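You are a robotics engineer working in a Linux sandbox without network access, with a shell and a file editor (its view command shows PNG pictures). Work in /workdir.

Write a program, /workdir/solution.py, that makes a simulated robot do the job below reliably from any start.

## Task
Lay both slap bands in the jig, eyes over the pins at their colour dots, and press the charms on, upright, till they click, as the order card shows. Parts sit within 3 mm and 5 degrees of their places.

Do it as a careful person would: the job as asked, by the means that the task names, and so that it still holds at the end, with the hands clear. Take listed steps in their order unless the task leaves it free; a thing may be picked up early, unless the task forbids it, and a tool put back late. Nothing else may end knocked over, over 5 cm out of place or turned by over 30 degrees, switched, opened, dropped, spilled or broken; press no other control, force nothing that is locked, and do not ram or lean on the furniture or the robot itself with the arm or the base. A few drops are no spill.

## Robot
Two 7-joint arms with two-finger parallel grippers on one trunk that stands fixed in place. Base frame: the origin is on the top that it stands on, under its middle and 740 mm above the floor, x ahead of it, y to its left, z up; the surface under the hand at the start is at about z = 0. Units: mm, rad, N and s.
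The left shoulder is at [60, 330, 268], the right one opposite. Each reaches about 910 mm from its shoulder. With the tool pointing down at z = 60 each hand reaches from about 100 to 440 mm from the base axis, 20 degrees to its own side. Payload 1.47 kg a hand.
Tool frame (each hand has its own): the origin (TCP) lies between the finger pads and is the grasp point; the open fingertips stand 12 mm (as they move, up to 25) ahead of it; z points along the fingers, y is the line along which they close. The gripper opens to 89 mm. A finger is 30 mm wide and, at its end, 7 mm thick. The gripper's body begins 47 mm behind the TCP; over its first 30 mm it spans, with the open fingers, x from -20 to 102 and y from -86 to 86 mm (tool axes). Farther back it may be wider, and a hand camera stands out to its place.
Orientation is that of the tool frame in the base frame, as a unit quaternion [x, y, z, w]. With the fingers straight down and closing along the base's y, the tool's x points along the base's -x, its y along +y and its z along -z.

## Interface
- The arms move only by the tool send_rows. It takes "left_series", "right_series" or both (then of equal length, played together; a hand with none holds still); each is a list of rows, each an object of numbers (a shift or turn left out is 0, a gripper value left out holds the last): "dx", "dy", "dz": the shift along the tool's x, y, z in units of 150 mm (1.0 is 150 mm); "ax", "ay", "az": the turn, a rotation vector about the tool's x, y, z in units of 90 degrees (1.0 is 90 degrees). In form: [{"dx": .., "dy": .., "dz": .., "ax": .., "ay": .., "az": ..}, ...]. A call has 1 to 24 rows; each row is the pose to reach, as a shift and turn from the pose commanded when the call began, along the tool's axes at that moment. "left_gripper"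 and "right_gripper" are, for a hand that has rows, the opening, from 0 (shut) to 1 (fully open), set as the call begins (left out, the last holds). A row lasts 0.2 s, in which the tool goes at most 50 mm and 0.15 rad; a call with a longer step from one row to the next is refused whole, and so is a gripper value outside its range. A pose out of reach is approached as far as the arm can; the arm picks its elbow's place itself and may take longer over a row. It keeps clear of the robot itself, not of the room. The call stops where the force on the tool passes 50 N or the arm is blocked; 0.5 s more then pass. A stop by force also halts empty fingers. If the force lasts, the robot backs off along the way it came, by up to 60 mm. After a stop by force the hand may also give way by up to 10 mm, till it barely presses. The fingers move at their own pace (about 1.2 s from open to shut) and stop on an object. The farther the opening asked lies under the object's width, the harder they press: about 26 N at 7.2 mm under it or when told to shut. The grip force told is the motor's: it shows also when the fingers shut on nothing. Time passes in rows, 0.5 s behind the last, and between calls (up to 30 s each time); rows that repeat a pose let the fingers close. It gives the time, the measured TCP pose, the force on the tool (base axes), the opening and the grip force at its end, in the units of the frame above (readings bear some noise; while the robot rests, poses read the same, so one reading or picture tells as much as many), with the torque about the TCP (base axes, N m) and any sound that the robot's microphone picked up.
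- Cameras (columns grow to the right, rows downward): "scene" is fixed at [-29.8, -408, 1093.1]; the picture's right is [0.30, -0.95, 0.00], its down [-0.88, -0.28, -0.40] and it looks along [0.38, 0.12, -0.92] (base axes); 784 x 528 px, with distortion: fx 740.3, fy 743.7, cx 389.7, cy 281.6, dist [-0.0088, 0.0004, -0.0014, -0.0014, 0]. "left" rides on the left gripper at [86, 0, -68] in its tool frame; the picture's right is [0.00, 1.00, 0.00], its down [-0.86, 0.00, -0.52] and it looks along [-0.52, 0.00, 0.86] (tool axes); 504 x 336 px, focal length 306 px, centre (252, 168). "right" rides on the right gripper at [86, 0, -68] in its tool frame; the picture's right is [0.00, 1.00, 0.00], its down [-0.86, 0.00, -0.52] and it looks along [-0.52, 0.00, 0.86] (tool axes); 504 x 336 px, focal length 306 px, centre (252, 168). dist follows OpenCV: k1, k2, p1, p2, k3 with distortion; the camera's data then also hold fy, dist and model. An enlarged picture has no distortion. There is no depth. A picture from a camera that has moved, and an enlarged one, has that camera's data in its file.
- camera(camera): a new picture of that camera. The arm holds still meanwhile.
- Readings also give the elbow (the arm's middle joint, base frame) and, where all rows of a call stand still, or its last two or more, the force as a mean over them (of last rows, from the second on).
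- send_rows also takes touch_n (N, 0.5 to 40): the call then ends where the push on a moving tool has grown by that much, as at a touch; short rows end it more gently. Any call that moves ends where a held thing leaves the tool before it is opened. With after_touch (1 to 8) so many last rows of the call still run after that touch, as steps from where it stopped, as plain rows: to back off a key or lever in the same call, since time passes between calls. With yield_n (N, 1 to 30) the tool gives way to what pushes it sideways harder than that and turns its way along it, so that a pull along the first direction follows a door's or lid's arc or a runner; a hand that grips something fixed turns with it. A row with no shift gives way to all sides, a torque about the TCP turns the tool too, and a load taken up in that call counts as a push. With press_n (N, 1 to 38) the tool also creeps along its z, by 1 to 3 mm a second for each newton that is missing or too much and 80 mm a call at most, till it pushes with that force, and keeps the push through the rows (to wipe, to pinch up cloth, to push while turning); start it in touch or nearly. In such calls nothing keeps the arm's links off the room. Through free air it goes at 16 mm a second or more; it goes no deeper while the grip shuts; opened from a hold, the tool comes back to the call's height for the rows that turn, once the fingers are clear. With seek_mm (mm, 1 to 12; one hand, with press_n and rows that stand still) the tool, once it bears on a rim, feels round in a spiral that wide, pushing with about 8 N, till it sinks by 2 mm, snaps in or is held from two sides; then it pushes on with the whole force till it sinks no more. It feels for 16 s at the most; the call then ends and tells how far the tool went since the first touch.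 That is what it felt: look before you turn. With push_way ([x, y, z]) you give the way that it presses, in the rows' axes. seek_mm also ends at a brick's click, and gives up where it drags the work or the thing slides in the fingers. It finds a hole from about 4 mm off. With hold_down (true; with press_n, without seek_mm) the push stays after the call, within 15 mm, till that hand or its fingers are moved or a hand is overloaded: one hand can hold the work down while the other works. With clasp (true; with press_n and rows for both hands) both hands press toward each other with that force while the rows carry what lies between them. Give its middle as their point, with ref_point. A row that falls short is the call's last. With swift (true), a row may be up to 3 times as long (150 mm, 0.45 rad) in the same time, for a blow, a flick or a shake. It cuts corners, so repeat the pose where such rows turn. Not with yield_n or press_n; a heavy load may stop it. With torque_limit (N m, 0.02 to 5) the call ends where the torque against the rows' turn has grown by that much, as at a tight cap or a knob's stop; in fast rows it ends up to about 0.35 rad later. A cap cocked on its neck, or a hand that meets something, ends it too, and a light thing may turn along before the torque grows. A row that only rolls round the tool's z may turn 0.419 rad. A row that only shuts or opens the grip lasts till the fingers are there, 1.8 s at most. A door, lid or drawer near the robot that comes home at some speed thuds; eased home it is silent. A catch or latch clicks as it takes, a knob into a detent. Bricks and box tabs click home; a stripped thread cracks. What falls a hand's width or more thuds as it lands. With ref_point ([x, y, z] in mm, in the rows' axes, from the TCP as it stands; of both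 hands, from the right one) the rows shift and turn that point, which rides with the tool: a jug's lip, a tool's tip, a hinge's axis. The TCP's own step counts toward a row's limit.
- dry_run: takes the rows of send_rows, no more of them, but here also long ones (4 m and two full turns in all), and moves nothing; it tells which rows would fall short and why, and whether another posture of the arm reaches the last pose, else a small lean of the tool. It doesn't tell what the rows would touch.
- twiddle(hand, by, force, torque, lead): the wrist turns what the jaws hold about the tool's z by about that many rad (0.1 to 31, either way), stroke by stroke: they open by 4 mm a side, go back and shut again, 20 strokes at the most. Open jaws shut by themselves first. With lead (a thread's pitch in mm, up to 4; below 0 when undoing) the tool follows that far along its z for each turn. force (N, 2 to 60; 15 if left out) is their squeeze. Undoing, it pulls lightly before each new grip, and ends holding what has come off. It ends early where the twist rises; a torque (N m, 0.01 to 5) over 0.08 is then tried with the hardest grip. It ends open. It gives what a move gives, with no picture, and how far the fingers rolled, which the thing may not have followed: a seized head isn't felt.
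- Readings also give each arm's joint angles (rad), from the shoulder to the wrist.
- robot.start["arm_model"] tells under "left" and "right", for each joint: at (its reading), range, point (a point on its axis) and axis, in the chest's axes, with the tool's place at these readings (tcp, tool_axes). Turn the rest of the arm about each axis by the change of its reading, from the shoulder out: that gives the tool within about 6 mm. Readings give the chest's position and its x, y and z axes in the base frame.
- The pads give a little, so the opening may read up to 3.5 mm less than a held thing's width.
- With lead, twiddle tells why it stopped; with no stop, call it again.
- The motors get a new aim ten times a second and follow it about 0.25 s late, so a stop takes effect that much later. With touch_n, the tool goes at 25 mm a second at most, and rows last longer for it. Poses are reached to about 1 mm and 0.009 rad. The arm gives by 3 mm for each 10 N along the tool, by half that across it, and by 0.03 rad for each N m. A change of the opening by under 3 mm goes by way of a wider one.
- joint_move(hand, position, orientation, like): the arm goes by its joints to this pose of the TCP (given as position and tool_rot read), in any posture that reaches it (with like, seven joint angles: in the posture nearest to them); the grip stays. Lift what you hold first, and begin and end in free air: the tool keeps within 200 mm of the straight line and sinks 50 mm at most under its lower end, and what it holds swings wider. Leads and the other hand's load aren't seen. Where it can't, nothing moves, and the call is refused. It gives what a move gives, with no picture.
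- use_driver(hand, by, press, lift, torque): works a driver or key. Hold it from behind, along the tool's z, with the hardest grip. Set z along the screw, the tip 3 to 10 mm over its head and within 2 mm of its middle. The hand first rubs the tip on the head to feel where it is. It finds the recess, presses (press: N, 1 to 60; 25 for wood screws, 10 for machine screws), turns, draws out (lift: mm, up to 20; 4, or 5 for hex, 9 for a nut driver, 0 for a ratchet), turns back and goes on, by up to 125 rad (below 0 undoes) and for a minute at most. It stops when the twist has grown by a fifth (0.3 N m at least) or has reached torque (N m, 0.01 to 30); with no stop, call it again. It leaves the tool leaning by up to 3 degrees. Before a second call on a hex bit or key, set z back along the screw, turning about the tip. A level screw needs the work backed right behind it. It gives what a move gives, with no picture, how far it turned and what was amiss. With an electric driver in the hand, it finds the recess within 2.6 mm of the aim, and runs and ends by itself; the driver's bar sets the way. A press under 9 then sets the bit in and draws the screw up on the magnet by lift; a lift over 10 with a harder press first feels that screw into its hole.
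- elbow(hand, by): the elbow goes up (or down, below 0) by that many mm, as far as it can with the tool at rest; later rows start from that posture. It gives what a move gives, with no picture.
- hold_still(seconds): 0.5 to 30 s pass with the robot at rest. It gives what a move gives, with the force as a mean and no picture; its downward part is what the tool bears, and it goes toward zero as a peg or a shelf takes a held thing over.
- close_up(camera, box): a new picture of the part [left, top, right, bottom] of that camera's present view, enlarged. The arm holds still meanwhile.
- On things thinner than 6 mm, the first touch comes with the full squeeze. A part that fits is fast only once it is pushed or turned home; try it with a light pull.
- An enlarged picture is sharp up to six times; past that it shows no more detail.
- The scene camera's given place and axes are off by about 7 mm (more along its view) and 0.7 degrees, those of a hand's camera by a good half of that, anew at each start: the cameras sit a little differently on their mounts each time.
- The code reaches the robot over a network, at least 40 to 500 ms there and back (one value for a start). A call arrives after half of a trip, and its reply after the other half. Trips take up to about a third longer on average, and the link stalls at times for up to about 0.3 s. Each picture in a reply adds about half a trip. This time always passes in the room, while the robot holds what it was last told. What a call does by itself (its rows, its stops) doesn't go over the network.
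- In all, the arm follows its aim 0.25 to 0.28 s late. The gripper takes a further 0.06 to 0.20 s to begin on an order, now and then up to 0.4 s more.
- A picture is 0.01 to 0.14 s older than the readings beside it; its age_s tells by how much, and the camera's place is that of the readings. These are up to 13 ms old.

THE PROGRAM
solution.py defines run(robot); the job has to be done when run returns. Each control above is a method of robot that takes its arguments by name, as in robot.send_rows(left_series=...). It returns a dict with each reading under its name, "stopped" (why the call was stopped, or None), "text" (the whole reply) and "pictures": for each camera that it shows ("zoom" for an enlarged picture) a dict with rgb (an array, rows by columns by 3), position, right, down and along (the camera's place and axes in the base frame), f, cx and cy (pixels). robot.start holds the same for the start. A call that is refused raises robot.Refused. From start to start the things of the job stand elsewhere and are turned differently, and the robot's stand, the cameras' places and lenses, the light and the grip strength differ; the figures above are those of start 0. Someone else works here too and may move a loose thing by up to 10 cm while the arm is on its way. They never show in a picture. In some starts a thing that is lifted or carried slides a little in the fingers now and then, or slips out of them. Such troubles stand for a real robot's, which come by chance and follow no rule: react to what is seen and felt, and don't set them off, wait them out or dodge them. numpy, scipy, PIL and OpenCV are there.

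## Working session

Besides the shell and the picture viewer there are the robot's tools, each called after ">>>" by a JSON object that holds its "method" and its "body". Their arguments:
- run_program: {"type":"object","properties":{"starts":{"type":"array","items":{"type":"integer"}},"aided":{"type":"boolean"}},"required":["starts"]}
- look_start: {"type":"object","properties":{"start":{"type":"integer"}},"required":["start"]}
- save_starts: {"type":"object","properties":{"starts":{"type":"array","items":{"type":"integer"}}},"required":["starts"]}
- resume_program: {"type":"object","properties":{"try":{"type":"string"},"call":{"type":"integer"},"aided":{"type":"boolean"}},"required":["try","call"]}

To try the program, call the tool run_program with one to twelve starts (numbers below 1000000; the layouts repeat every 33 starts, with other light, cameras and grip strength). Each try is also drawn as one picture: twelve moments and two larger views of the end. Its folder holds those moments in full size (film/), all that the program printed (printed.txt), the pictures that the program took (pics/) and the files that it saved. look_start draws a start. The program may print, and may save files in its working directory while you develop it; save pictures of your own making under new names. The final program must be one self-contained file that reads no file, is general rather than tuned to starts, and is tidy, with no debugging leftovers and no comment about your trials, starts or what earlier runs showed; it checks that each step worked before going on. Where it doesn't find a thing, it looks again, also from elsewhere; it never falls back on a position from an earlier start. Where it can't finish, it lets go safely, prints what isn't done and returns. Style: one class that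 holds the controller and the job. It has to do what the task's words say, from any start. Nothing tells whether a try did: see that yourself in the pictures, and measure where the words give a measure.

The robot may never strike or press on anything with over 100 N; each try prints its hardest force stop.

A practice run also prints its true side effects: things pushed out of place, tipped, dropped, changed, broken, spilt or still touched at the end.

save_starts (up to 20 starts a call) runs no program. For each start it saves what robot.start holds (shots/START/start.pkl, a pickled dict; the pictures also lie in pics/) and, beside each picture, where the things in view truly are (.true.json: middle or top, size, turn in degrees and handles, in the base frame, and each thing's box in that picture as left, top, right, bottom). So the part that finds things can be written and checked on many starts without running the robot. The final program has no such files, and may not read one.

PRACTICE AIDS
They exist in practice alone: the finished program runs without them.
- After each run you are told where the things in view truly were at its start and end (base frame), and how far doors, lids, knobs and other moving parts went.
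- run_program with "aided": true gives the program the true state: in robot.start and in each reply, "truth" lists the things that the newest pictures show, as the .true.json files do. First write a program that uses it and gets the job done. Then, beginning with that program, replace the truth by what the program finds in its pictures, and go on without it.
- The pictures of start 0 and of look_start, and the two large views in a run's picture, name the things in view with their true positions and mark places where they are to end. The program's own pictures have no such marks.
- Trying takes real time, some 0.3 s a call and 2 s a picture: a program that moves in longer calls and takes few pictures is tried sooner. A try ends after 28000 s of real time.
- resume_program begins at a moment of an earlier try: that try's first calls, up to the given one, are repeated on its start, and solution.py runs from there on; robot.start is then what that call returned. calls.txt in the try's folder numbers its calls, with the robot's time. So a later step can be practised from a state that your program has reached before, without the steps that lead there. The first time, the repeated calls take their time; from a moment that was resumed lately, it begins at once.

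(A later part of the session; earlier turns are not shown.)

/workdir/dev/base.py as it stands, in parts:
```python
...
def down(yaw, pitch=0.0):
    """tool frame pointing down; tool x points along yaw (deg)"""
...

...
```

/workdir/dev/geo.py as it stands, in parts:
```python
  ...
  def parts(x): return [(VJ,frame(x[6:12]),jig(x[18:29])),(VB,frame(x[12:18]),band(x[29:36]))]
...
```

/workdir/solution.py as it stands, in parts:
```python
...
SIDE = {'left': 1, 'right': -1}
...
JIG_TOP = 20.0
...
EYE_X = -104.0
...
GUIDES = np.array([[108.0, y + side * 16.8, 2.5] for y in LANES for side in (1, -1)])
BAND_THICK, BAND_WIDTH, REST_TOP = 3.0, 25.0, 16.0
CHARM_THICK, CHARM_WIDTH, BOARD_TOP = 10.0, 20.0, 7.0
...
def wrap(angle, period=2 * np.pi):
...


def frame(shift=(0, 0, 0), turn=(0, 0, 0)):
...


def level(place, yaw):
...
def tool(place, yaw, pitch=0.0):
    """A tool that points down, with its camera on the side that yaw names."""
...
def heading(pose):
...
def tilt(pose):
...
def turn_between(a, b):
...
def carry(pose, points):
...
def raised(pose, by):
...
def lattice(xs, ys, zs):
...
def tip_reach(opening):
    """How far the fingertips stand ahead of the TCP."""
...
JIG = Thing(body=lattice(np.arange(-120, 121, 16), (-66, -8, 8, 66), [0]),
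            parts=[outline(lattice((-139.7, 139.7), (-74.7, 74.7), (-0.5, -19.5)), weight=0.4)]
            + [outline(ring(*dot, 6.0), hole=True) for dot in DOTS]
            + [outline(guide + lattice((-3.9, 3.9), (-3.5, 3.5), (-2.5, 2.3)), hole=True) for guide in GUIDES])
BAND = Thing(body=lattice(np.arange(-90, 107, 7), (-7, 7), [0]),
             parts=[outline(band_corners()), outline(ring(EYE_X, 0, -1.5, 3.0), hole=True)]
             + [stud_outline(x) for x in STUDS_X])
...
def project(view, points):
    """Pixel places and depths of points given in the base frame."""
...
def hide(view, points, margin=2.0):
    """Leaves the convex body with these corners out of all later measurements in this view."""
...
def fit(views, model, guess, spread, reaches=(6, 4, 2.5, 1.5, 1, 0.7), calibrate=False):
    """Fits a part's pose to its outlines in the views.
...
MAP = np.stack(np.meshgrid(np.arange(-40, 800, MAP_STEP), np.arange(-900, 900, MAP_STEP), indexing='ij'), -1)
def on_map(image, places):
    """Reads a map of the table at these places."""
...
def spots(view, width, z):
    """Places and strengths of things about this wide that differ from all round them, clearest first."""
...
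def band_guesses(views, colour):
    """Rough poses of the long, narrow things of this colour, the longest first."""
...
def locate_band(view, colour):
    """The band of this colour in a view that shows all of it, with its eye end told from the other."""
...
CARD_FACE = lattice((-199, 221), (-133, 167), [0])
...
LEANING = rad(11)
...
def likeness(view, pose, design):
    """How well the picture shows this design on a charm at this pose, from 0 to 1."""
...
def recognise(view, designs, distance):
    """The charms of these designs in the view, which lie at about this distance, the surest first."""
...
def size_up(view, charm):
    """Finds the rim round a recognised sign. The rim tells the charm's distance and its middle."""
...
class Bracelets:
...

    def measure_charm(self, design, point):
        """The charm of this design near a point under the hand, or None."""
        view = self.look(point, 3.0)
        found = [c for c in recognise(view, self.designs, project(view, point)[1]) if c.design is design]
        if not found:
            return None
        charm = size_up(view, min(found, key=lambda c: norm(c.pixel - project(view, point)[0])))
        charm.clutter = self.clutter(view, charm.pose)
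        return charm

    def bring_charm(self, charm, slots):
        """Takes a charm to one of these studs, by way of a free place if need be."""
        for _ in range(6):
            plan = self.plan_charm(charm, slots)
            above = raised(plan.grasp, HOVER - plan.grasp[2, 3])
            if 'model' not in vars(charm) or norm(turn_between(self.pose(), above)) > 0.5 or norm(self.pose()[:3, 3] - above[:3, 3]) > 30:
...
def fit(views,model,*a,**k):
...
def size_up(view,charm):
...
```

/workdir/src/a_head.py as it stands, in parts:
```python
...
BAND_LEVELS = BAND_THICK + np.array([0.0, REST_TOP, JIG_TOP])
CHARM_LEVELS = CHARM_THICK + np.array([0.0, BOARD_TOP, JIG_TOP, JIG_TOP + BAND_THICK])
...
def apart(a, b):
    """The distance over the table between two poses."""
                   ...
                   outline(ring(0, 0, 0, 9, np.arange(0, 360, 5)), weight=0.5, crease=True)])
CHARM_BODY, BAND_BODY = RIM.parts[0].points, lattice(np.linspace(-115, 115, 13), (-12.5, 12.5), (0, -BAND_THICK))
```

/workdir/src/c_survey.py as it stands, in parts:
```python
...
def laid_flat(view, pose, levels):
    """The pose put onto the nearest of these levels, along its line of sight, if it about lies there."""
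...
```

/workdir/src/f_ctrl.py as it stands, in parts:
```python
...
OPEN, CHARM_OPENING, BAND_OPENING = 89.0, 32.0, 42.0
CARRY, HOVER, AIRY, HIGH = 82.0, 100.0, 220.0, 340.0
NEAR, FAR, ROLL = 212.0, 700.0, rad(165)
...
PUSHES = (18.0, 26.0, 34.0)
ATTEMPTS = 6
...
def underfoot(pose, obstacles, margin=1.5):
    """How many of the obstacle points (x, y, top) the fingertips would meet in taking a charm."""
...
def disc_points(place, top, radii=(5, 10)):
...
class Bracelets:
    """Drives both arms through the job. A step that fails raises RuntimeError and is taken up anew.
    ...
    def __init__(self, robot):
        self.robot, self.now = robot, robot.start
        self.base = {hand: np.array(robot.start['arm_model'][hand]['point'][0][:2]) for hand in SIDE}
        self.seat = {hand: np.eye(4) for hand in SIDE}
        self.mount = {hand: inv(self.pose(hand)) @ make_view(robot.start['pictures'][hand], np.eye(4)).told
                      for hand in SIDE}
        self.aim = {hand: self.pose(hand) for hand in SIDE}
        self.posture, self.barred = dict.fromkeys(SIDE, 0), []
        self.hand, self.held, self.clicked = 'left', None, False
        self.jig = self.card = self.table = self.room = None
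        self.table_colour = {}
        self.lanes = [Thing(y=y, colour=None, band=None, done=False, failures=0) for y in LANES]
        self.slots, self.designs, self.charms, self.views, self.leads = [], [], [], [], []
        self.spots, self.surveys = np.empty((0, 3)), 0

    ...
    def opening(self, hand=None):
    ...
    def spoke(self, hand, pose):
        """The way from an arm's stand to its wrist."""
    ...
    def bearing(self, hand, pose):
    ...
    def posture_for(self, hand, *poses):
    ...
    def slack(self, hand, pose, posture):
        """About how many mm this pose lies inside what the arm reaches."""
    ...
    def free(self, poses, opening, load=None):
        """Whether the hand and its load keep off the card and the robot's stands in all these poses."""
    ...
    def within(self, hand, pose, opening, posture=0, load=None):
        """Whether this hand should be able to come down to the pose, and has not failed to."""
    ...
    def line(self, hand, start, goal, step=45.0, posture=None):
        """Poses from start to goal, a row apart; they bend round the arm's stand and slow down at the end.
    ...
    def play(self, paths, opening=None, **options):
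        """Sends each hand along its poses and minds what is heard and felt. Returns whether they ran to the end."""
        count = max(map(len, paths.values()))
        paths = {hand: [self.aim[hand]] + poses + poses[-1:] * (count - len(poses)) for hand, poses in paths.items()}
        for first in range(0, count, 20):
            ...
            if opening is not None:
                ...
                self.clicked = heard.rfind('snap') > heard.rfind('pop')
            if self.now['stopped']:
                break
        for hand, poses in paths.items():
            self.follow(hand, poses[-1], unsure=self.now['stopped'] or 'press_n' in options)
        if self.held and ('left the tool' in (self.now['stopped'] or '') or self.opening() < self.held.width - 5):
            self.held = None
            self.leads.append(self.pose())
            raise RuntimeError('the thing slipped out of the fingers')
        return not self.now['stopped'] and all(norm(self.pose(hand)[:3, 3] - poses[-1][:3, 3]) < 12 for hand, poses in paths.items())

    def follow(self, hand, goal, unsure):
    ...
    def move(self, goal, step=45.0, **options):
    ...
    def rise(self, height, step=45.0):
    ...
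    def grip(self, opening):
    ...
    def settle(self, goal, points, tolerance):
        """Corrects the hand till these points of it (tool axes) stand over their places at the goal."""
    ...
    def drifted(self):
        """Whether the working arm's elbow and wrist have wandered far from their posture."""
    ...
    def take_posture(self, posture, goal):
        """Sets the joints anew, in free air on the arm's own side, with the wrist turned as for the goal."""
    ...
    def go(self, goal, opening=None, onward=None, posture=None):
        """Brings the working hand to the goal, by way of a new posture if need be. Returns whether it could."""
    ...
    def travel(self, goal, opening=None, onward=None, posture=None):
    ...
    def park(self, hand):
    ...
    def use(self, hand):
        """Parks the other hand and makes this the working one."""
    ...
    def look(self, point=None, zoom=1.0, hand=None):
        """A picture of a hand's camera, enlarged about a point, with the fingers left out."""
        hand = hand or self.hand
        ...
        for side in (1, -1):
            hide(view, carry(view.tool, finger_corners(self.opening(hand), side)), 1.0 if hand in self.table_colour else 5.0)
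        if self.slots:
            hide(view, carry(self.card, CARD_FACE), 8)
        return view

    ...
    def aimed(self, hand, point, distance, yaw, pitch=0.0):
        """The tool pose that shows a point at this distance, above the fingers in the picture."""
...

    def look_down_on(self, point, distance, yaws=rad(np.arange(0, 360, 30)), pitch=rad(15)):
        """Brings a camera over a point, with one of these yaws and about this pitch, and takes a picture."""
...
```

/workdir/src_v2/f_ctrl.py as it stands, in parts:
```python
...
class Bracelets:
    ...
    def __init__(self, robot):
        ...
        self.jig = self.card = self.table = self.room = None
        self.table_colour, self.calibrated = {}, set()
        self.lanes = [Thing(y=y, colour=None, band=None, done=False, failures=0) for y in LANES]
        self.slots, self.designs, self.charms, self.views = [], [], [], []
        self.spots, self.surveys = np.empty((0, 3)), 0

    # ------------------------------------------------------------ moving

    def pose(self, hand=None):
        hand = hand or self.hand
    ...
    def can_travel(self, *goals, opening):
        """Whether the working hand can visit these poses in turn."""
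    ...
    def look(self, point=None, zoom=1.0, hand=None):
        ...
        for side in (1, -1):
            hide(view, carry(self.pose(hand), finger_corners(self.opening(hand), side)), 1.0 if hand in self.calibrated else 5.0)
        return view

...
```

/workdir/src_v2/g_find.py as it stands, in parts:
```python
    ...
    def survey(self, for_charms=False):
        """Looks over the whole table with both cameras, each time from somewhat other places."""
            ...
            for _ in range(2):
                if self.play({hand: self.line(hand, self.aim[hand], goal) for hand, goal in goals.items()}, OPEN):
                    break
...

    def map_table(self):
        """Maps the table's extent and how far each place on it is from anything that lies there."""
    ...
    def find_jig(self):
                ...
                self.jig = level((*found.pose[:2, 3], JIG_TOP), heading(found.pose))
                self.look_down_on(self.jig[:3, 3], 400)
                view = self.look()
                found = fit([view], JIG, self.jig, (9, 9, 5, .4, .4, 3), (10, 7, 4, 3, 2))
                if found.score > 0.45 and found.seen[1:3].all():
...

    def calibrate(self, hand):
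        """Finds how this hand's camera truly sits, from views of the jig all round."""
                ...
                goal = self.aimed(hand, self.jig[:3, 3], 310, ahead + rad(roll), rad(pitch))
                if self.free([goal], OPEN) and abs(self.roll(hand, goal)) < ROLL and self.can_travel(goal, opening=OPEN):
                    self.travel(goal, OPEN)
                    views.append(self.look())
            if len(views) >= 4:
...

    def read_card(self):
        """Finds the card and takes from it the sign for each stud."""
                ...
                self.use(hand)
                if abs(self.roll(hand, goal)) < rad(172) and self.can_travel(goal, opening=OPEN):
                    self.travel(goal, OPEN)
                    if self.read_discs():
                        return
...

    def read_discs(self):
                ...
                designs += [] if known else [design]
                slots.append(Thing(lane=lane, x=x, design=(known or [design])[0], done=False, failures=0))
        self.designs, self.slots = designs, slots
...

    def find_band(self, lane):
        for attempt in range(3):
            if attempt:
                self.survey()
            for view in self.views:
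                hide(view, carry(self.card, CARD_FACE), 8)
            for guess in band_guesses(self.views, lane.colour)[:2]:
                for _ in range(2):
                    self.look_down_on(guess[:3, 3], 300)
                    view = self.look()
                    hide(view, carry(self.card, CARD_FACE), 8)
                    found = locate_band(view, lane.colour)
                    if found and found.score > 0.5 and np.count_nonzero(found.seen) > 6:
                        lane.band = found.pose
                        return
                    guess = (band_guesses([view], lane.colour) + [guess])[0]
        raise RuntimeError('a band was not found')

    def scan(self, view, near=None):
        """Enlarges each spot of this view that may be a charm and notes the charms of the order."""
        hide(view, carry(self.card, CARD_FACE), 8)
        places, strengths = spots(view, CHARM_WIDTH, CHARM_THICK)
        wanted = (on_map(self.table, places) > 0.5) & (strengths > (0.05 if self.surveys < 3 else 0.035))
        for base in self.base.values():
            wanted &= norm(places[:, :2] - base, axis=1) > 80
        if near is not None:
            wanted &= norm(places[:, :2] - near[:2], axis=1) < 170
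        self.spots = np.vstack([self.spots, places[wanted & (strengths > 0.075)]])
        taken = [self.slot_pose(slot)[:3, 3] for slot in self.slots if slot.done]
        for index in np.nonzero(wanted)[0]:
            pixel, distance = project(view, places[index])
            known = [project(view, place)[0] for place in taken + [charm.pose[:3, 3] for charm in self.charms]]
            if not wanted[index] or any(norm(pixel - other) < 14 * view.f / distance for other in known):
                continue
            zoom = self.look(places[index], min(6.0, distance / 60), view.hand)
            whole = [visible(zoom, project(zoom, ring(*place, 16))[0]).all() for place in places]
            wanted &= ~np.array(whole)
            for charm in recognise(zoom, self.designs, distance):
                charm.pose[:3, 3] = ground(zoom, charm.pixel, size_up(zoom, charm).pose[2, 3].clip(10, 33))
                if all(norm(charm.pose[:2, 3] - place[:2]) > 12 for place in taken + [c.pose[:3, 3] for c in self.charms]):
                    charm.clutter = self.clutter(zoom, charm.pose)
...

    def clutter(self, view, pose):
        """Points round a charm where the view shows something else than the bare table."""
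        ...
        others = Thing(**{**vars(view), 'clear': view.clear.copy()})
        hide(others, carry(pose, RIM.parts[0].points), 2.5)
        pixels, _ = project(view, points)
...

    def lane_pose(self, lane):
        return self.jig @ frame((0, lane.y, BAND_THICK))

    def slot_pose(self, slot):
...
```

```bash
cd /workdir; python3 - <<'E'
p='src/f_ctrl.py';s=open(p).read()
def rep(a,b):
    global s
    assert s.count(a)==1,a
    s=s.replace(a,b)
rep("""        if self.held and ('left the tool' in (self.now['stopped'] or '') or self.opening() < self.held.width - 5):
            self.held = None
            self.leads.append(self.pose())
            raise RuntimeError('the thing slipped out of the fingers')
        return not self.now['stopped'] and all(norm(self.pose(hand)[:3, 3] - poses[-1][:3, 3]) < 12 for hand, poses in paths.items())
""","""        self.mind_load()
        return not self.now['stopped'] and all(norm(self.pose(hand)[:3, 3] - poses[-1][:3, 3]) < 12 for hand, poses in paths.items())

    def mind_load(self):
        if self.held and ('left the tool' in (self.now['stopped'] or '') or self.opening() < self.held.width - 5):
            self.held = None
            self.leads.append(self.pose())
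            raise RuntimeError('the thing slipped out of the fingers')
""")
rep("""        if self.now['stopped']:
            self.grip(None)
""","""        self.mind_load()
        if self.now['stopped']:
""")
rep("""1.0 if hand in self.table_colour else 5.0)
        if self.slots:
            hide(view, carry(self.card, CARD_FACE), 8)
""","""1.0 if hand in self.calibrated else 5.0)
""")
rep("self.table_colour = {}\n","self.table_colour, self.calibrated = {}, set()\n")
s=s[:s.index("    def look_down_on")]+'''    def look_down_on(self, point, distance, yaw=0.0, period=rad(30), pitch=rad(15)):
        """Takes a picture of a point from above, if it can with this pitch and this yaw plus any number of periods."""
        stations = []
        for hand, turn, lean in product(SIDE, rad(np.arange(0, 360, 30)), rad([0, -15, -30])):
            goal = self.aimed(hand, point, distance, yaw + turn, pitch + lean)
            if self.within(hand, goal, OPEN):
                effort = 0.2 * abs(self.roll(hand, goal) - self.roll(hand, self.pose(hand))) + 0.8 * (hand != self.hand)
                stations.append((effort + 2 * abs(wrap(turn, period)) + 2 * abs(lean), hand, goal))
        for _, hand, goal in sorted(stations, key=lambda station: station[0])[:5]:
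            self.use(hand)
            if self.go(goal, OPEN, posture=0):
                return self.look()
        raise RuntimeError('no camera can be brought there')
'''
open(p,'w').write(s)

p='src/g_find.py';s=open(p).read()
rep("""        self.views = []
        self.play({hand: self.line(hand, self.aim[hand], raised(self.aim[hand], max(0.0, HIGH - self.aim[hand][2, 3])))
                   for hand in SIDE})
""","""        self.views = []
        for self.hand in sorted(SIDE, key=lambda hand: hand != self.hand):
            if self.posture[self.hand] or self.drifted():
                self.take_posture(0, self.pose())
            self.rise(HIGH)
""")
rep("self.line(hand, self.aim[hand], goal) for hand, goal","self.line(hand, self.aim[hand], goal, posture=0) for hand, goal")
rep("""                self.look_down_on(self.jig[:3, 3], 400)
                view = self.look()
""","""                view = self.look_down_on(self.jig[:3, 3], 400)
""")
rep("""                if self.free([goal], OPEN) and abs(self.roll(hand, goal)) < ROLL and self.can_travel(goal, opening=OPEN):
                    self.travel(goal, OPEN)
                    views.append(self.look())""","""                if self.within(hand, goal, OPEN) and self.go(goal, OPEN, posture=0):
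                    views.append(self.look())""")
rep("""                if abs(self.roll(hand, goal)) < rad(172) and self.can_travel(goal, opening=OPEN):
                    self.travel(goal, OPEN)
                    if self.read_discs():""","""                if abs(self.roll(hand, goal)) < rad(172) and self.go(goal, OPEN, posture=0):
                    if self.read_discs():""")
rep("design=(known or [design])[0], done=False, failures=0))","design=(known or [design])[0], charm=None, done=False, failures=0))")
old=s[s.index("    def find_band"):s.index("    def scan")]
rep(old,'''    def find_band(self, lane):
        """Looks for a lane's band: where something was lost, where the last survey showed it, then anew."""
        for attempt in range(3):
            if attempt:
                self.survey()
            for view in self.views:
                hide(view, carry(self.card, CARD_FACE), 8)
            guesses, self.leads = self.leads + band_guesses(self.views, lane.colour)[:2], []
            for guess in guesses:
                for distance in (320, 360):
                    view = self.look_down_on(np.r_[guess[:2, 3], JIG_TOP], distance, heading(guess) + np.pi / 2, np.pi)
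                    hide(view, carry(self.card, CARD_FACE), 8)
                    band = locate_band(view, lane.colour)
                    if band is not None:
                        return band
                    guess = next(iter(band_guesses([view], lane.colour)), None)
                    if guess is None:
                        break
        raise RuntimeError('a band was not found')

    def fit_band(self, views, lane, guess, spread, reaches=(5, 3, 2, 1, 0.7)):
        """Fits a lane's band, leaving out the charms that are on it."""
        views = [Thing(**{**vars(view), 'clear': view.clear.copy()}) for view in views]
        for view, slot in product(views, self.slots):
            if slot.charm and slot.lane is lane:
                hide(view, carry(guess @ frame((slot.x, 0, CHARM_THICK)), CHARM_BODY), 1.0)
        return fit(views, BAND, guess, spread, reaches)

    def follow_jig(self, view):
        """Updates the jig's pose, for it slides under small pushes."""
        for reaches in ((3, 2, 1, 0.7), (12, 8, 5, 3, 2, 1, 0.7)):
            found = fit([view], JIG, self.jig, (reaches[0], reaches[0], .3, .1, .1, reaches[0] / 3), reaches)
            if found.score > 0.55:
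                self.jig = level((*found.pose[:2, 3], JIG_TOP), heading(found.pose))
                return
        self.jig = None
        raise RuntimeError('the jig is no longer where it was seen')

    def laid_band(self, view, lane):
        """The pose of a band that this view shows flat in its lane, with the eye on the pin, or None."""
        found = self.fit_band([view], lane, self.lane_pose(lane), (1.5, 2, .2, .1, .1, 1), (4, 2.5, 1.5, 1, 0.7))
        ends = [(EYE_X, 0, 0), (GUIDES[0, 0], 0, 0)]
        misses = carry(inv(self.lane_pose(lane)) @ found.pose, ends) - ends
        return found.pose if found.score > 0.45 and np.abs(misses[:, :2]).max() < 2.0 else None

    def search(self, place):
        """Looks for charms round a place where one was lost."""
        self.scan(self.look_down_on(np.r_[place[:2], CHARM_THICK], 340), place)

''')
rep("for slot in self.slots if slot.done]","for slot in self.slots if slot.charm]")
s=s.replace("RIM.parts[0].points","CHARM_BODY")
rep('''    def lane_pose''','''    def measure_charm(self, design, point):
        """The charm of this design near a point under the hand, or None."""
        view = self.look(point, 3.0)
        taken = [project(view, self.slot_pose(slot)[:3, 3])[0] for slot in self.slots if slot.charm]
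        pixel, distance = project(view, point)
        found = [charm for charm in recognise(view, self.designs, distance) if charm.design is design
                 and all(norm(charm.pixel - other) > 8 * view.f / distance for other in taken)]
        if not found:
            return None
        charm = size_up(view, min(found, key=lambda c: norm(c.pixel - pixel)))
        charm.pose = laid_flat(view, charm.pose, CHARM_LEVELS)
        charm.clutter = self.clutter(view, charm.pose)
        return charm

    def lane_pose''')
open(p,'w').write(s)
E
cat > src/h_job.py <<'E'

    # ------------------------------------------------------------ taking and leaving things

    def plans(self, hand, grasp, release, opening, cost, **more):
        """Yields the plan to carry a thing between these tool poses, if the hand can do so."""
        posture = self.posture_for(hand, grasp, release)
        if all(self.within(hand, pose, opening, posture) for pose in (grasp, release)):
            tight = max(0.0, 1 - min(self.slack(hand, pose, posture) for pose in (grasp, release)) / 15)
            yield Thing(hand=hand, grasp=grasp, release=release, opening=opening, posture=posture,
                        cost=cost + tight + 0.8 * abs(posture), **more)

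    def choose(self, plans):
        def cost(plan):
            rolls = [self.roll(plan.hand, pose, plan.posture) for pose in (self.pose(plan.hand), plan.grasp, plan.release)]
            return plan.cost + 0.2 * np.abs(np.diff(rolls)).sum() + 0.6 * (plan.hand != self.hand)

        return min(plans, key=cost, default=None)

    def hover(self, plan, height=HOVER):
        self.use(plan.hand)
        self.travel(raised(plan.grasp, height - plan.grasp[2, 3]), plan.opening, plan.grasp, plan.posture)

    def take(self, thing, points, grasp, opening, width):
        """Comes down on a thing and shuts the fingers on it."""
        self.move(raised(grasp, 14), 30, opening=opening)
        self.settle(raised(grasp, 14), [(0, 0, 0)], 1.2)
        for _ in range(2):
            if self.move(grasp, 3, touch_n=5.0) and abs(self.pose()[2, 3] - grasp[2, 3]) < 1.0 or self.now['stopped']:
                break
        if self.pose()[2, 3] - grasp[2, 3] > 2.2:
            self.barred.append((self.hand, grasp))
            self.leads.append(thing)
            raise RuntimeError('the fingers came down on something')
        self.grip(width - 8)
        if abs(self.opening() - width + 0.5) > 3:
            self.grip(opening)
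            self.leads.append(thing)
            raise RuntimeError('the thing is not in the fingers')
        self.held = Thing(grasp=inv(self.pose()) @ thing, points=points, width=width, opening=opening)
        self.held.grasp[1, 3] = 0

    def let_go(self):
        opening, self.held = self.held.opening, None
        self.grip(opening)
        self.move(raised(self.aim[self.hand], 20), 10)

    def free_places(self, held, hand, near):
        """Tool poses that set a held thing down on bare table, those near this point first."""
        places = MAP[::13, ::13].reshape(-1, 2)
        places = places[on_map(self.room, places) > 38]
        others = np.reshape([charm.pose[:2, 3] for charm in self.charms], (-1, 2))
        load = carry(held.grasp, held.points)
        height = max(load[:, 2].max(), tip_reach(held.width)) + 0.5
        for place in places[np.argsort(norm(places - near[:2], axis=1))]:
            if (norm(others - place, axis=1) > 50).all() and (np.abs(carry(inv(self.jig), (*place, 0))[:2]) > (175, 110)).any():
                for roll in rad([0, 60, -60, 120, -120]):
                    pose = tool((*place, height), self.bearing(hand, frame((*place, 0))) + roll)
                    if self.within(hand, pose, held.opening, 0, load) and on_map(self.room, carry(pose, load)).min() > 10:
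                        yield pose

    def set_down(self, release):
        """Puts the held thing on the table and returns where it was left."""
        self.travel(raised(release, 22), onward=release)
        self.move(raised(release, -0.5), 3, touch_n=3.0)
        if self.pose()[2, 3] - release[2, 3] > 6:
            self.room = np.minimum(self.room, norm(MAP - release[:2, 3], axis=2))
            raise RuntimeError('the place was not free')
        left = self.pose() @ self.held.grasp
        self.let_go()
        return level((*left[:2, 3], 0), heading(left))

    def recover(self):
        """Leaves the working hand empty and off the work after a step has failed."""
        for attempt in range(5):
            try:
                if self.held and attempt < 3:
                    self.leads.append(self.set_down(next(self.free_places(self.held, self.hand, self.pose()[:3, 3]))))
                elif self.held:
                    self.leads.append(self.pose())
                    self.move(raised(self.pose(), 20 - self.pose()[2, 3]), 3, touch_n=3.0)
                    self.let_go()
                return self.rise(HOVER)
            except Exception as trouble:
                print('While recovering:', repr(trouble))

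    # ------------------------------------------------------------ bands

    @staticmethod
    def band_hold(band, x, yaw):
        """The tool pose, in a band's frame, that takes it by its edges; the fingertips pass it where they can."""
        flat_out = min(abs(band[2, 3] - BAND_THICK - floor) for floor in (0, JIG_TOP)) < 1.5
        return tool((x, 0, tip_reach(BAND_WIDTH) - BAND_THICK + (0.3 if flat_out else -1.5)), yaw)

    def band_plans(self, band, lane):
        for hand, x, yaw in product(SIDE, (0, -20, 20, -42, 42, -66, 66, -94, 84), (0, np.pi)):
            hold = self.band_hold(band, x, yaw)
            cost = abs(x) / 50 + 0.3 * (x * np.cos(yaw) > 0) + 0.5 * (45 < abs(x) < 90)
            yield from self.plans(hand, band @ hold, self.lane_pose(lane) @ hold, BAND_OPENING, cost, x=x, yaw=yaw)

    def lay_band(self, lane):
        """Finds a lane's band and, unless it lies right, lays it."""
        if lane.band is None:
            lane.band = self.find_band(lane)
        if apart(lane.band, self.lane_pose(lane)) < 5 and abs(wrap(heading(lane.band) - heading(self.jig))) < 0.1:
            self.check_band(lane)
        if lane.done or lane.band is None:
            return
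        band, lane.band = lane.band, None
        plan = self.choose(self.band_plans(band, lane))
        if plan is None:
            raise RuntimeError('no hand reaches both the band and its lane')
        self.hover(plan, 120)
        view = self.look()
        found = self.fit_band([view], lane, band, (2, 2, 1.5, .5, .5, 1))
        if found.score < 0.5 or apart(found.pose, band) > 5:
            self.leads.append(band)
            raise RuntimeError('the band is no longer where it was seen')
        band = laid_flat(view, found.pose, BAND_LEVELS)
        self.take(band, BAND_BODY, band @ self.band_hold(band, plan.x, plan.yaw), BAND_OPENING, BAND_WIDTH)
        if not any(self.seat_band(lane, feel) for feel in (False, False, True, True)):
            raise RuntimeError('the band did not go down over its pin')
        self.let_go()
        lane.band = self.lane_pose(lane)

    def seat_band(self, lane, feel):
        """Measures the held band and the jig, then lowers the eye over the pin. Returns whether it went down."""
        above = raised(self.lane_pose(lane), 70) @ inv(self.held.grasp)
        inward, ahead = -lane.y * self.jig[:3, 1], (50 + self.held.grasp[0, 3]) * above[:3, 0]
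        stations = [frame(shift) @ above for shift in (inward + ahead, ahead, inward)]
        self.travel(next((pose for pose in stations if self.slack(self.hand, pose, self.posture[self.hand]) > 5), above))
        view = self.look()
        fits = [self.fit_band([view], lane, view.tool @ self.held.grasp @ frame((slid, 0, 0)), (3, 1.5, 1, 1, 2, 2))
                for slid in (0, -6, 6, -12, 12)]
        band = max(fits, key=lambda result: result.score)
        if band.score < 0.5:
            raise RuntimeError('the band is not seen in the hand')
        self.held.grasp = inv(view.tool) @ band.pose
        hide(view, carry(band.pose, BAND_BODY), 1.5)
        self.follow_jig(view)
        seated = self.lane_pose(lane) @ inv(self.held.grasp)
        lowest = JIG_TOP + tip_reach(BAND_WIDTH)
        seated = raised(seated, max(0.0, lowest - seated[2, 3]))
        self.travel(raised(seated, 11), onward=seated)
        self.settle(raised(seated, 11), carry(self.held.grasp, [(EYE_X, 0, 0), (GUIDES[0, 0], 0, 0)]), 0.45)
        self.move(raised(seated, -0.5), 1.5, touch_n=3.0)
        if feel and self.pose()[2, 3] - seated[2, 3] > 2.2:
            self.play({self.hand: [self.aim[self.hand]] * 2}, press_n=4.0, seek_mm=3.0)
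        return self.pose()[2, 3] - seated[2, 3] < 2.2

    def check_band(self, lane):
        """Looks from both sides whether a band lies right; where it does not, notes how it lies."""
        views, right = [], True
        for side in (1, -1):
            views.append(self.look_down_on(self.lane_pose(lane)[:3, 3], 220, heading(self.jig) + side * np.pi / 2, 2 * np.pi, 0.0))
            self.follow_jig(views[-1])
            right &= self.laid_band(views[-1], lane) is not None
        lane.done, lane.band = right, self.lane_pose(lane)
        if not right:
            found = self.fit_band(views, lane, lane.band, (4, 4, 3, 2, 2, 2), (7, 5, 3, 2, 1, 0.7))
            lane.band = found.pose if found.score > 0.6 else None
            self.leads += [] if found.score > 0.6 else [self.lane_pose(lane)]

    # ------------------------------------------------------------ bringing charms

    def jig_points(self, near):
        """Points (x, y, top) of the jig and of all that stands on it round a place, but for a stud right there."""
        points = [lattice(np.linspace(-140, 140, 71), np.linspace(-75, 75, 31), [0])]
        points += [guide + lattice((-4, 0, 4), (-3.5, 3.5), [4]) for guide in GUIDES]
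        for lane in self.lanes:
            points += [lattice(np.arange(-114, 115, 4), lane.y + np.array([-12, 0, 12]), [BAND_THICK])]
            points += [disc_points((EYE_X, lane.y), 8.0, [2.5])]
        for slot in self.slots:
            if apart(self.slot_pose(slot), near) > 8:
                top, radii = (BAND_THICK + CHARM_THICK, (5, 10)) if slot.charm else (BAND_THICK + 5, [3])
                points.append(disc_points((slot.x, slot.lane.y), top, radii))
        points = carry(self.jig, np.vstack(points))
        return points[norm(points[:, :2] - near[:2, 3], axis=1) < 45]

    def obstacles(self, charm):
        gaps = norm(self.spots[:, :2] - charm.pose[:2, 3], axis=1)
        others = [disc_points(place, BOARD_TOP + CHARM_THICK) for place in self.spots[(gaps > 20) & (gaps < 60)]]
        return np.vstack([charm.clutter, self.jig_points(charm.pose)] + others)

    @staticmethod
    def charm_grasp(charm, yaw, offset=0.0):
        """The tool pose that takes a charm at this pose with this yaw, the charm this far off the pads' middle."""
        middle = carry(charm, (0, 0, -CHARM_THICK / 2))
        tips = middle[2] - 2.0 if tilt(charm) < LEANING else max(middle[2] - 2.0, BOARD_TOP + 1.5)
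        return tool((*middle[:2], tips + tip_reach(CHARM_WIDTH)), yaw) @ frame((-offset, 0, 0))

    def holds(self, slot):
        """The ways in which a hand could hold a charm that sits on this stud; across the band is best."""
        seat, holds = self.slot_pose(slot), []
        obstacles = self.jig_points(seat)
        for turn, offset in product(rad(np.arange(0, 360, 15)), (0, 6, -6)):
            pose = self.charm_grasp(seat, heading(seat) + turn, offset)
            if not underfoot(pose, obstacles):
                cost = 0.6 * abs(np.sin(turn)) + abs(offset) / 8
                holds += [plan for hand in SIDE
                          for plan in self.plans(hand, pose, pose, CHARM_OPENING, cost, slot=slot, offset=offset)]
        return holds

    def charm_plans(self, charm, holds):
        """Ways to take a flat charm so that it comes upright into one of these holds."""
        obstacles = self.obstacles(charm)
        for hold, fold in product(holds, range(charm.design.folds * (tilt(charm.pose) < LEANING))):
            turn = heading(hold.release) - heading(self.jig) + 2 * np.pi * fold / charm.design.folds
            grasp = self.charm_grasp(charm.pose, heading(charm.pose) + turn, hold.offset)
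            if not underfoot(grasp, obstacles):
                yield from self.plans(hold.hand, grasp, hold.release, CHARM_OPENING, hold.cost, slot=hold.slot)

    def relay_plans(self, charm, holds):
        """Ways to bring a charm to a free place on the table from which it can go into one of these holds."""
        obstacles, best = self.obstacles(charm), sorted(holds, key=lambda hold: hold.cost)[:6]
        if tilt(charm.pose) > LEANING:
            yaws = np.arctan2(charm.pose[1, 2], charm.pose[0, 2]) + rad([0, 180, 10, 190, -10, 170])
        else:
            yaws = rad(np.arange(0, 360, 15))
        near = np.array([320.0, 0.3 * self.base[best[0].hand][1]])
        for hand in SIDE:
            grasps = [plan for (index, yaw), offset in product(enumerate(yaws), (0, 7, -7))
                      for pose in [self.charm_grasp(charm.pose, yaw, offset)]
                      for cost in [underfoot(pose, obstacles) + abs(offset) / 10 + 0.01 * index]
                      for plan in self.plans(hand, pose, pose, CHARM_OPENING, cost)]
            for plan in sorted(grasps, key=lambda plan: plan.cost)[:3]:
                held = Thing(grasp=inv(plan.grasp) @ charm.pose, points=CHARM_BODY, width=CHARM_WIDTH, opening=CHARM_OPENING)
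                for release in islice(self.free_places(held, hand, near), 150):
                    after = self.charm_at(charm.design, release @ held.grasp)
                    relays = list(self.plans(hand, plan.grasp, release, CHARM_OPENING, plan.cost, slot=None))
                    if relays and any(self.charm_plans(after, best)):
                        yield from relays
                        break

    @staticmethod
    def charm_at(design, pose):
        return Thing(design=design, pose=level((*pose[:2, 3], CHARM_THICK), heading(pose)), clutter=np.empty((0, 3)))

    def plan_charm(self, charm, slots):
        holds = [hold for slot in slots for hold in self.holds(slot)]
        plan = holds and (self.choose(self.charm_plans(charm, holds)) or self.choose(self.relay_plans(charm, holds)))
        if not plan:
            raise RuntimeError('no hand can take this charm to its stud')
        return plan

    def bring_charm(self, charm, slots):
        """Sets a charm on one of these studs, by way of a free place if need be."""
        looks = 0
        for _ in range(10):
            plan = self.plan_charm(charm, slots)
            there = plan.hand == self.hand and apart(self.pose(), plan.grasp) < 30
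            if looks and there and plan.posture == self.posture[self.hand] and norm(turn_between(self.pose(), plan.grasp)) < 0.6:
                self.take(charm.pose, CHARM_BODY, plan.grasp, CHARM_OPENING, CHARM_WIDTH)
                self.spots = self.spots[norm(self.spots[:, :2] - charm.pose[:2, 3], axis=1) > 20]
                if plan.slot:
                    return self.seat_charm(charm, plan)
                charm, looks = self.charm_at(charm.design, self.set_down(plan.release)), 0
                continue
            self.hover(plan)
            if looks < 2:
                expected, charm, looks = charm.pose, self.measure_charm(charm.design, charm.pose[:3, 3]), looks + 1
                if charm is None:
                    self.leads.append(expected)
                    raise RuntimeError('a charm is no longer where it was seen')
                for slot in self.slots:
                    if slot.design is charm.design and not slot.charm and apart(self.slot_pose(slot), charm.pose) < 2.5:
                        slot.charm, self.clicked = charm, False
                        return None
        raise RuntimeError('the charm could not be brought into a good grasp')

    # ------------------------------------------------------------ putting charms on

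    def find_stud(self, slot, held=None):
        """The pose in which this stud's charm is to end, from a picture of the jig under the hand."""
        view = self.look()
        if held is not None:
            hide(view, carry(held, CHARM_BODY))
        self.follow_jig(view)
        band = self.laid_band(view, slot.lane)
        if band is None:
            slot.lane.done, slot.lane.band = False, self.lane_pose(slot.lane)
            raise RuntimeError('the band no longer lies right')
        return level(carry(band, (slot.x, 0, CHARM_THICK)), heading(band))

    @staticmethod
    def askew(design, pose, seat):
        return wrap(heading(pose) - heading(seat), 2 * np.pi / design.folds)

    def measure_held(self, charm):
        """Measures how the charm sits in the fingers; if it has slid, its height and lean are left free."""
        guess = self.pose() @ self.held.grasp
        view = self.look(guess[:3, 3], 4.0)
        found = fit([view], charm.model, guess, (1.5, 1.5, .1, .5, .5, 4), (2.0, 1.2, 0.7, 0.5, 0.4))
        if found.score < 0.7 or apart(found.pose, guess) > 1.8:
            found = max((fit([view], charm.model, frame(view.tool[:3, :3] @ slid) @ guess, (3, 3, 3, 8, 8, 8), (2.5, 1.5, 1, 0.6, 0.4))
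                         for slid in lattice((-4, 0, 4), [0], (0, 3))), key=lambda result: result.score)
        if likeness(view, found.pose @ charm.printed, charm.design) < 0.75 or tilt(found.pose) > LEANING:
            raise RuntimeError('the charm has shifted in the fingers')
        self.held.grasp = inv(view.tool) @ found.pose
        return found.pose

    def seat_charm(self, charm, plan):
        """Lowers the held charm onto its stud, upright, and lets go of it."""
        seated, self.clicked = plan.release, False
        for _ in range(3):
            self.travel(raised(seated, 48), onward=seated)
            held = self.measure_held(charm)
            seat = self.find_stud(plan.slot, held)
            charm.pose = level(seat[:3, 3], heading(held) - self.askew(charm.design, held, seat))
            seated = charm.pose @ inv(self.held.grasp)
            self.move(raised(seated, 8), 15)
            self.settle(raised(seated, 8), [self.held.grasp[:3, 3]], 0.5)
            self.move(raised(seated, -0.5), 1.2, touch_n=4.0)
            if not self.clicked and self.pose()[2, 3] - seated[2, 3] > 2.5:
                self.play({self.hand: [self.aim[self.hand]] * 2}, press_n=6.0, seek_mm=3.0)
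            if self.clicked or self.pose()[2, 3] - seated[2, 3] < 2.5:
                plan.slot.charm = charm
                return self.let_go()
        raise RuntimeError('the charm did not go down over its stud')

    def inspect(self, slot):
        """Measures the charm on this stud and returns by how much it stands askew."""
        charm, seat = slot.charm, self.find_stud(slot)
        view = self.look(seat[:3, 3], 4.0)
        fits = [fit([view], charm.model, level(seat[:3, 3], heading(charm.pose) + turn), (2, 2, .3, .5, .5, 8), (2.5, 1.5, 1, 0.6, 0.4))
                for turn in rad([0, 12, -12, 24, -24, 36, -36])]
        score, pose = max(((likeness(view, found.pose @ charm.printed, charm.design), found.pose) for found in fits),
                          key=lambda entry: entry[0])
        if score < 0.75 or apart(pose, seat) > 3:
            slot.charm = None
            self.leads.append(seat)
            raise RuntimeError('the charm is not seen on its stud')
        charm.pose = level((*pose[:2, 3], seat[2, 3]), heading(pose))
        return 0.0 if charm.design.round else self.askew(charm.design, pose, seat)

    def twist(self, charm, hold, by):
        """Turns a charm on its stud."""
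        start, end = (self.charm_grasp(charm.pose, heading(hold.grasp) + side * by / 2, hold.offset) for side in (-1, 1))
        self.take(charm.pose, CHARM_BODY, start, CHARM_OPENING, CHARM_WIDTH)
        self.move(end @ inv(start) @ self.aim[self.hand], torque_limit=0.3)
        charm.pose = level(charm.pose[:3, 3], heading(charm.pose) + by)
        self.let_go()

    def press(self, charm, hold, force):
        """Presses a charm down with the shut fingertips."""
        touching = tool(charm.pose[:3, 3] + (0, 0, tip_reach(0)), heading(hold.grasp)) @ frame((-0.4 * hold.offset, 0, 0))
        self.move(raised(touching, 12), 15, opening=0.0)
        self.move(raised(touching, 3), 5)
        self.move(raised(touching, -force / 2.2), 1.5, touch_n=force)
        self.move(raised(self.aim[self.hand], 12), 6)

    def fasten(self, slot):
        """Sees to it that the charm on this stud stands upright and has clicked."""
        pushes = list(PUSHES)
        for _ in range(8):
            hold = self.choose(self.holds(slot))
            if hold is None:
                raise RuntimeError('no hand reaches the charm on its stud')
            hold.opening = self.opening() if hold.hand == self.hand and self.opening() > 5 else None
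            self.hover(hold, hold.grasp[2, 3] + 48)
            askew = self.inspect(slot)
            if abs(askew) > rad(3.5 if self.clicked else 2.0):
                self.twist(slot.charm, hold, -np.clip(askew, -rad(24), rad(24)))
            elif self.clicked:
                slot.done = True
                return
            elif pushes:
                self.press(slot.charm, hold, pushes.pop(0))
            else:
                break
        raise RuntimeError('the charm did not click' if not self.clicked else 'the charm would not stand upright')

    def next_charm(self, slots):
        """Deals with a charm that the order still needs: first one astray on the jig, then those for cramped studs."""
        def room(slot):
            return min(NEAR, *(norm(self.spoke(hand, self.slot_pose(slot))) for hand in SIDE))

        def rank(charm):
            astray = (np.abs(carry(inv(self.jig), charm.pose[:3, 3])[:2]) < (140, 75)).all()
            return (not astray, min(room(slot) for slot in slots if slot.design is charm.design),
                    norm(self.spoke(self.hand, charm.pose)) > FAR, apart(charm.pose, self.jig))

        charm = min((c for c in self.charms if any(slot.design is c.design for slot in slots)), key=rank, default=None)
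        if charm is None:
            for slot in slots:
                slot.failures += 2
            return self.survey(for_charms=True)
        self.charms = [other for other in self.charms if other is not charm]
        slots = [slot for slot in slots if slot.design is charm.design]
        for slot in slots:
            slot.failures += 1
        self.bring_charm(charm, [slot for slot in slots if room(slot) == min(map(room, slots))])
        for slot in slots:
            slot.failures = 0

    # ------------------------------------------------------------ the whole job

    def step(self):
        """Does the next thing that is missing. Returns False when nothing is left that can be done."""
        lanes = [lane for lane in self.lanes if not lane.done and lane.failures < 2 * ATTEMPTS]
        slots = [slot for slot in self.slots if slot.lane.done and not slot.done and slot.failures < ATTEMPTS]
        loose = [slot for slot in slots if slot.charm]
        if self.jig is None:
            self.find_jig()
        elif not self.slots:
            self.read_card()
        elif len(self.calibrated) < 2:
            self.calibrate(min(set(SIDE) - self.calibrated, key=lambda hand: hand != self.hand))
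        elif self.table is None:
            self.map_table()
        elif lanes:
            lanes[0].failures += 1
            self.lay_band(lanes[0])
        elif loose:
            loose[0].failures += 2
            self.fasten(loose[0])
        elif slots and self.leads:
            self.search(self.leads.pop()[:3, 3])
        elif slots:
            self.next_charm(slots)
        elif not self.reviewed:
            self.reviewed = True
            for lane in self.lanes:
                lane.done = False
        else:
            return False
        return True

    def run(self):
        setbacks = record = 0
        while setbacks < 12:
            try:
                if not self.step():
                    break
            except Exception as trouble:
                print('Setback:', trouble)
                setbacks += 1
                self.recover()
            progress = sum(part.done for part in self.lanes + self.slots)
            if progress > record:
                setbacks, record = 0, progress
        for hand in SIDE:
            try:
                self.park(hand)
            except Exception as trouble:
                print('While parking:', trouble)
        missing = [] if self.slots else ['reading the order card']
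        missing += [f'band {index + 1}' for index, lane in enumerate(self.lanes) if not lane.done]
        missing += [f'charm {index % 7 + 1} of band {index // 7 + 1}' for index, slot in enumerate(self.slots) if not slot.done]
        print('Not done: ' + ', '.join(missing) if missing else 'Both bands are laid and all charms are on.')


def run(robot):
    Bracelets(robot).run()
E
sed -i 's/        self.spots, self.surveys = np.empty((0, 3)), 0/        self.spots, self.surveys, self.reviewed = np.empty((0, 3)), 0, False/' src/f_ctrl.py; dev/build.sh; python3 -m pyflakes solution.py 2>&1 | head
```

```text
1655 solution.py
python3.13: No module named pyflakes
```

```bash
cd /workdir; ls; ls src dev; wc -l src/*.py; cat dev/build.sh; cat dev/tail.py
```

```text
dev
pics
plot_layouts.py
runs
shots
solution.py
src
src_v1
src_v2
start0
v
dev:
base.py
build.sh
collect10.py
designs.pkl
geo.py
geo9.pkl
lib.py
m0.py
mock0.py
mont.py
rect.py
seats.pkl
showshots.py
t_cal.py
t_card0.py
t_card1.py
t_dbg.py
t_fin.py
t_fin2.py
t_post.py
t_reach.py
t_sur.py
tail.py
truth.py
x_kin.py
x_kin2.py
x_phys.py
x_twist.py

src:
a_head.py
b_vision.py
c_survey.py
d_card.py
e_charm.py
f_ctrl.py
g_find.py
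h_job.py
  130 src/a_head.py
  152 src/b_vision.py
  121 src/c_survey.py
  103 src/d_card.py
  124 src/e_charm.py
  317 src/f_ctrl.py
  212 src/g_find.py
  453 src/h_job.py
 1612 total
#!/bin/bash
cd /workdir; cat src/[a-h]_*.py > solution.py
[ "$1" = final ] || cat dev/tail.py >> solution.py
python3 -c "import ast;ast.parse(open('solution.py').read())" && wc -l solution.py


# ---- development recorder ----
import pickle as _pk, sys as _sys, time as _time, traceback as _tb
_log=None
def _six(T): return ' '.join(f'{v:.1f}' for v in [*T[:3,3]])+f' y{np.degrees(heading(T)):.2f} t{np.degrees(min(tilt(T),np.pi-tilt(T))):.1f}'
class _Rec:
    def __init__(s,robot):
        s.r=robot;s.start=robot.start;s.Refused=robot.Refused;s.f=open('rec.pkl','wb');s.n=0;s.t0=_time.time();_pk.dump(('start',{},dict(robot.start)),s.f)
    def __getattr__(s,name):
        def call(**k):
            s.n+=1;st=[f.name for f in _tb.extract_stack()[:-1] if f.name not in('play','move','look','run','step','<genexpr>','<listcomp>')][-2:]
            try: r=getattr(s.r,name)(**k)
            except s.Refused as x:
                print(f'#{s.n} {name} REFUSED {x}');_pk.dump((name,k,str(x)),s.f);raise
            _pk.dump((name,k,{a:b for a,b in dict(r).items()}),s.f);s.f.flush()
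            ex=[l[:260] for l in r['text'].split('\n') if l and not l.startswith(('time','left_','right_','chest','head')) and 'allow a turn' not in l]
            if name=='send_rows':
                o={a:b for a,b in k.items() if 'series' not in a}
                print(f"#{s.n} t{r['time']} {'/'.join(st)} "+' '.join(f"{h[0].upper()}{len(k[h+'_series'])} {r[h+'_position']} F{r[h+'_wrist_force']} w{r[h+'_width']}" for h in SIDE if h+'_series' in k),{a.split('_')[-1] if 'grip' in a else a:round(b,2) for a,b in o.items()} or '',ex or '')
            elif name=='dry_run':
                if 'short' in r['text']: print(f'#{s.n} dry',ex)
            else: print(f"#{s.n} pic {'/'.join(st)} {k.get('camera')} {k.get('box')}")
            return r
        return call
_fit,_size=fit,size_up
def fit(views,model,*a,**k):
    r=_fit(views,model,*a,**k);who=_sys._getframe(1).f_code.co_name
    if who not in('fit_charm','size_up','read_design','<listcomp>','<genexpr>','locate_band','locate_jig'):
        print(f"   fit {who} {'JIG' if model is JIG else 'BAND' if model is BAND else 'charm'} {_six(r.pose)} d{np.round(carry(inv(a[0]),r.pose[:3,3]),1)} s{r.score:.2f} {np.round(r.agree,1).tolist()}"+(f' seat {_six(r.seat)}' if k.get('calibrate') else ''))
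    return r
def size_up(view,charm):
    r=_size(view,charm);print(f"   charm {[d is charm.design for d in _job.designs].index(True)} {_six(r.pose)} s{r.score:.3f} rim{r.rim:.2f} k{r.printed[0,0]:.3f} {np.round(r.printed[:2,3],2)}");return r
def run(robot):
    global _job
    out=_sys.stdout;_sys.stdout=open('log.txt','w',buffering=1);t0=_time.time()
    try:
        _job=Bracelets(_Rec(robot));_job.run()
    except Exception:
        print(_tb.format_exc())
    print('real',round(_time.time()-t0),'sim',_job.now['time'])
    _sys.stdout=out
    L=open('log.txt').read().split('\n');print('\n'.join(l[:150] for l in L[:-3] if l.startswith(('Setback','While')))[-500:]);print('\n'.join(L[-3:]))
```

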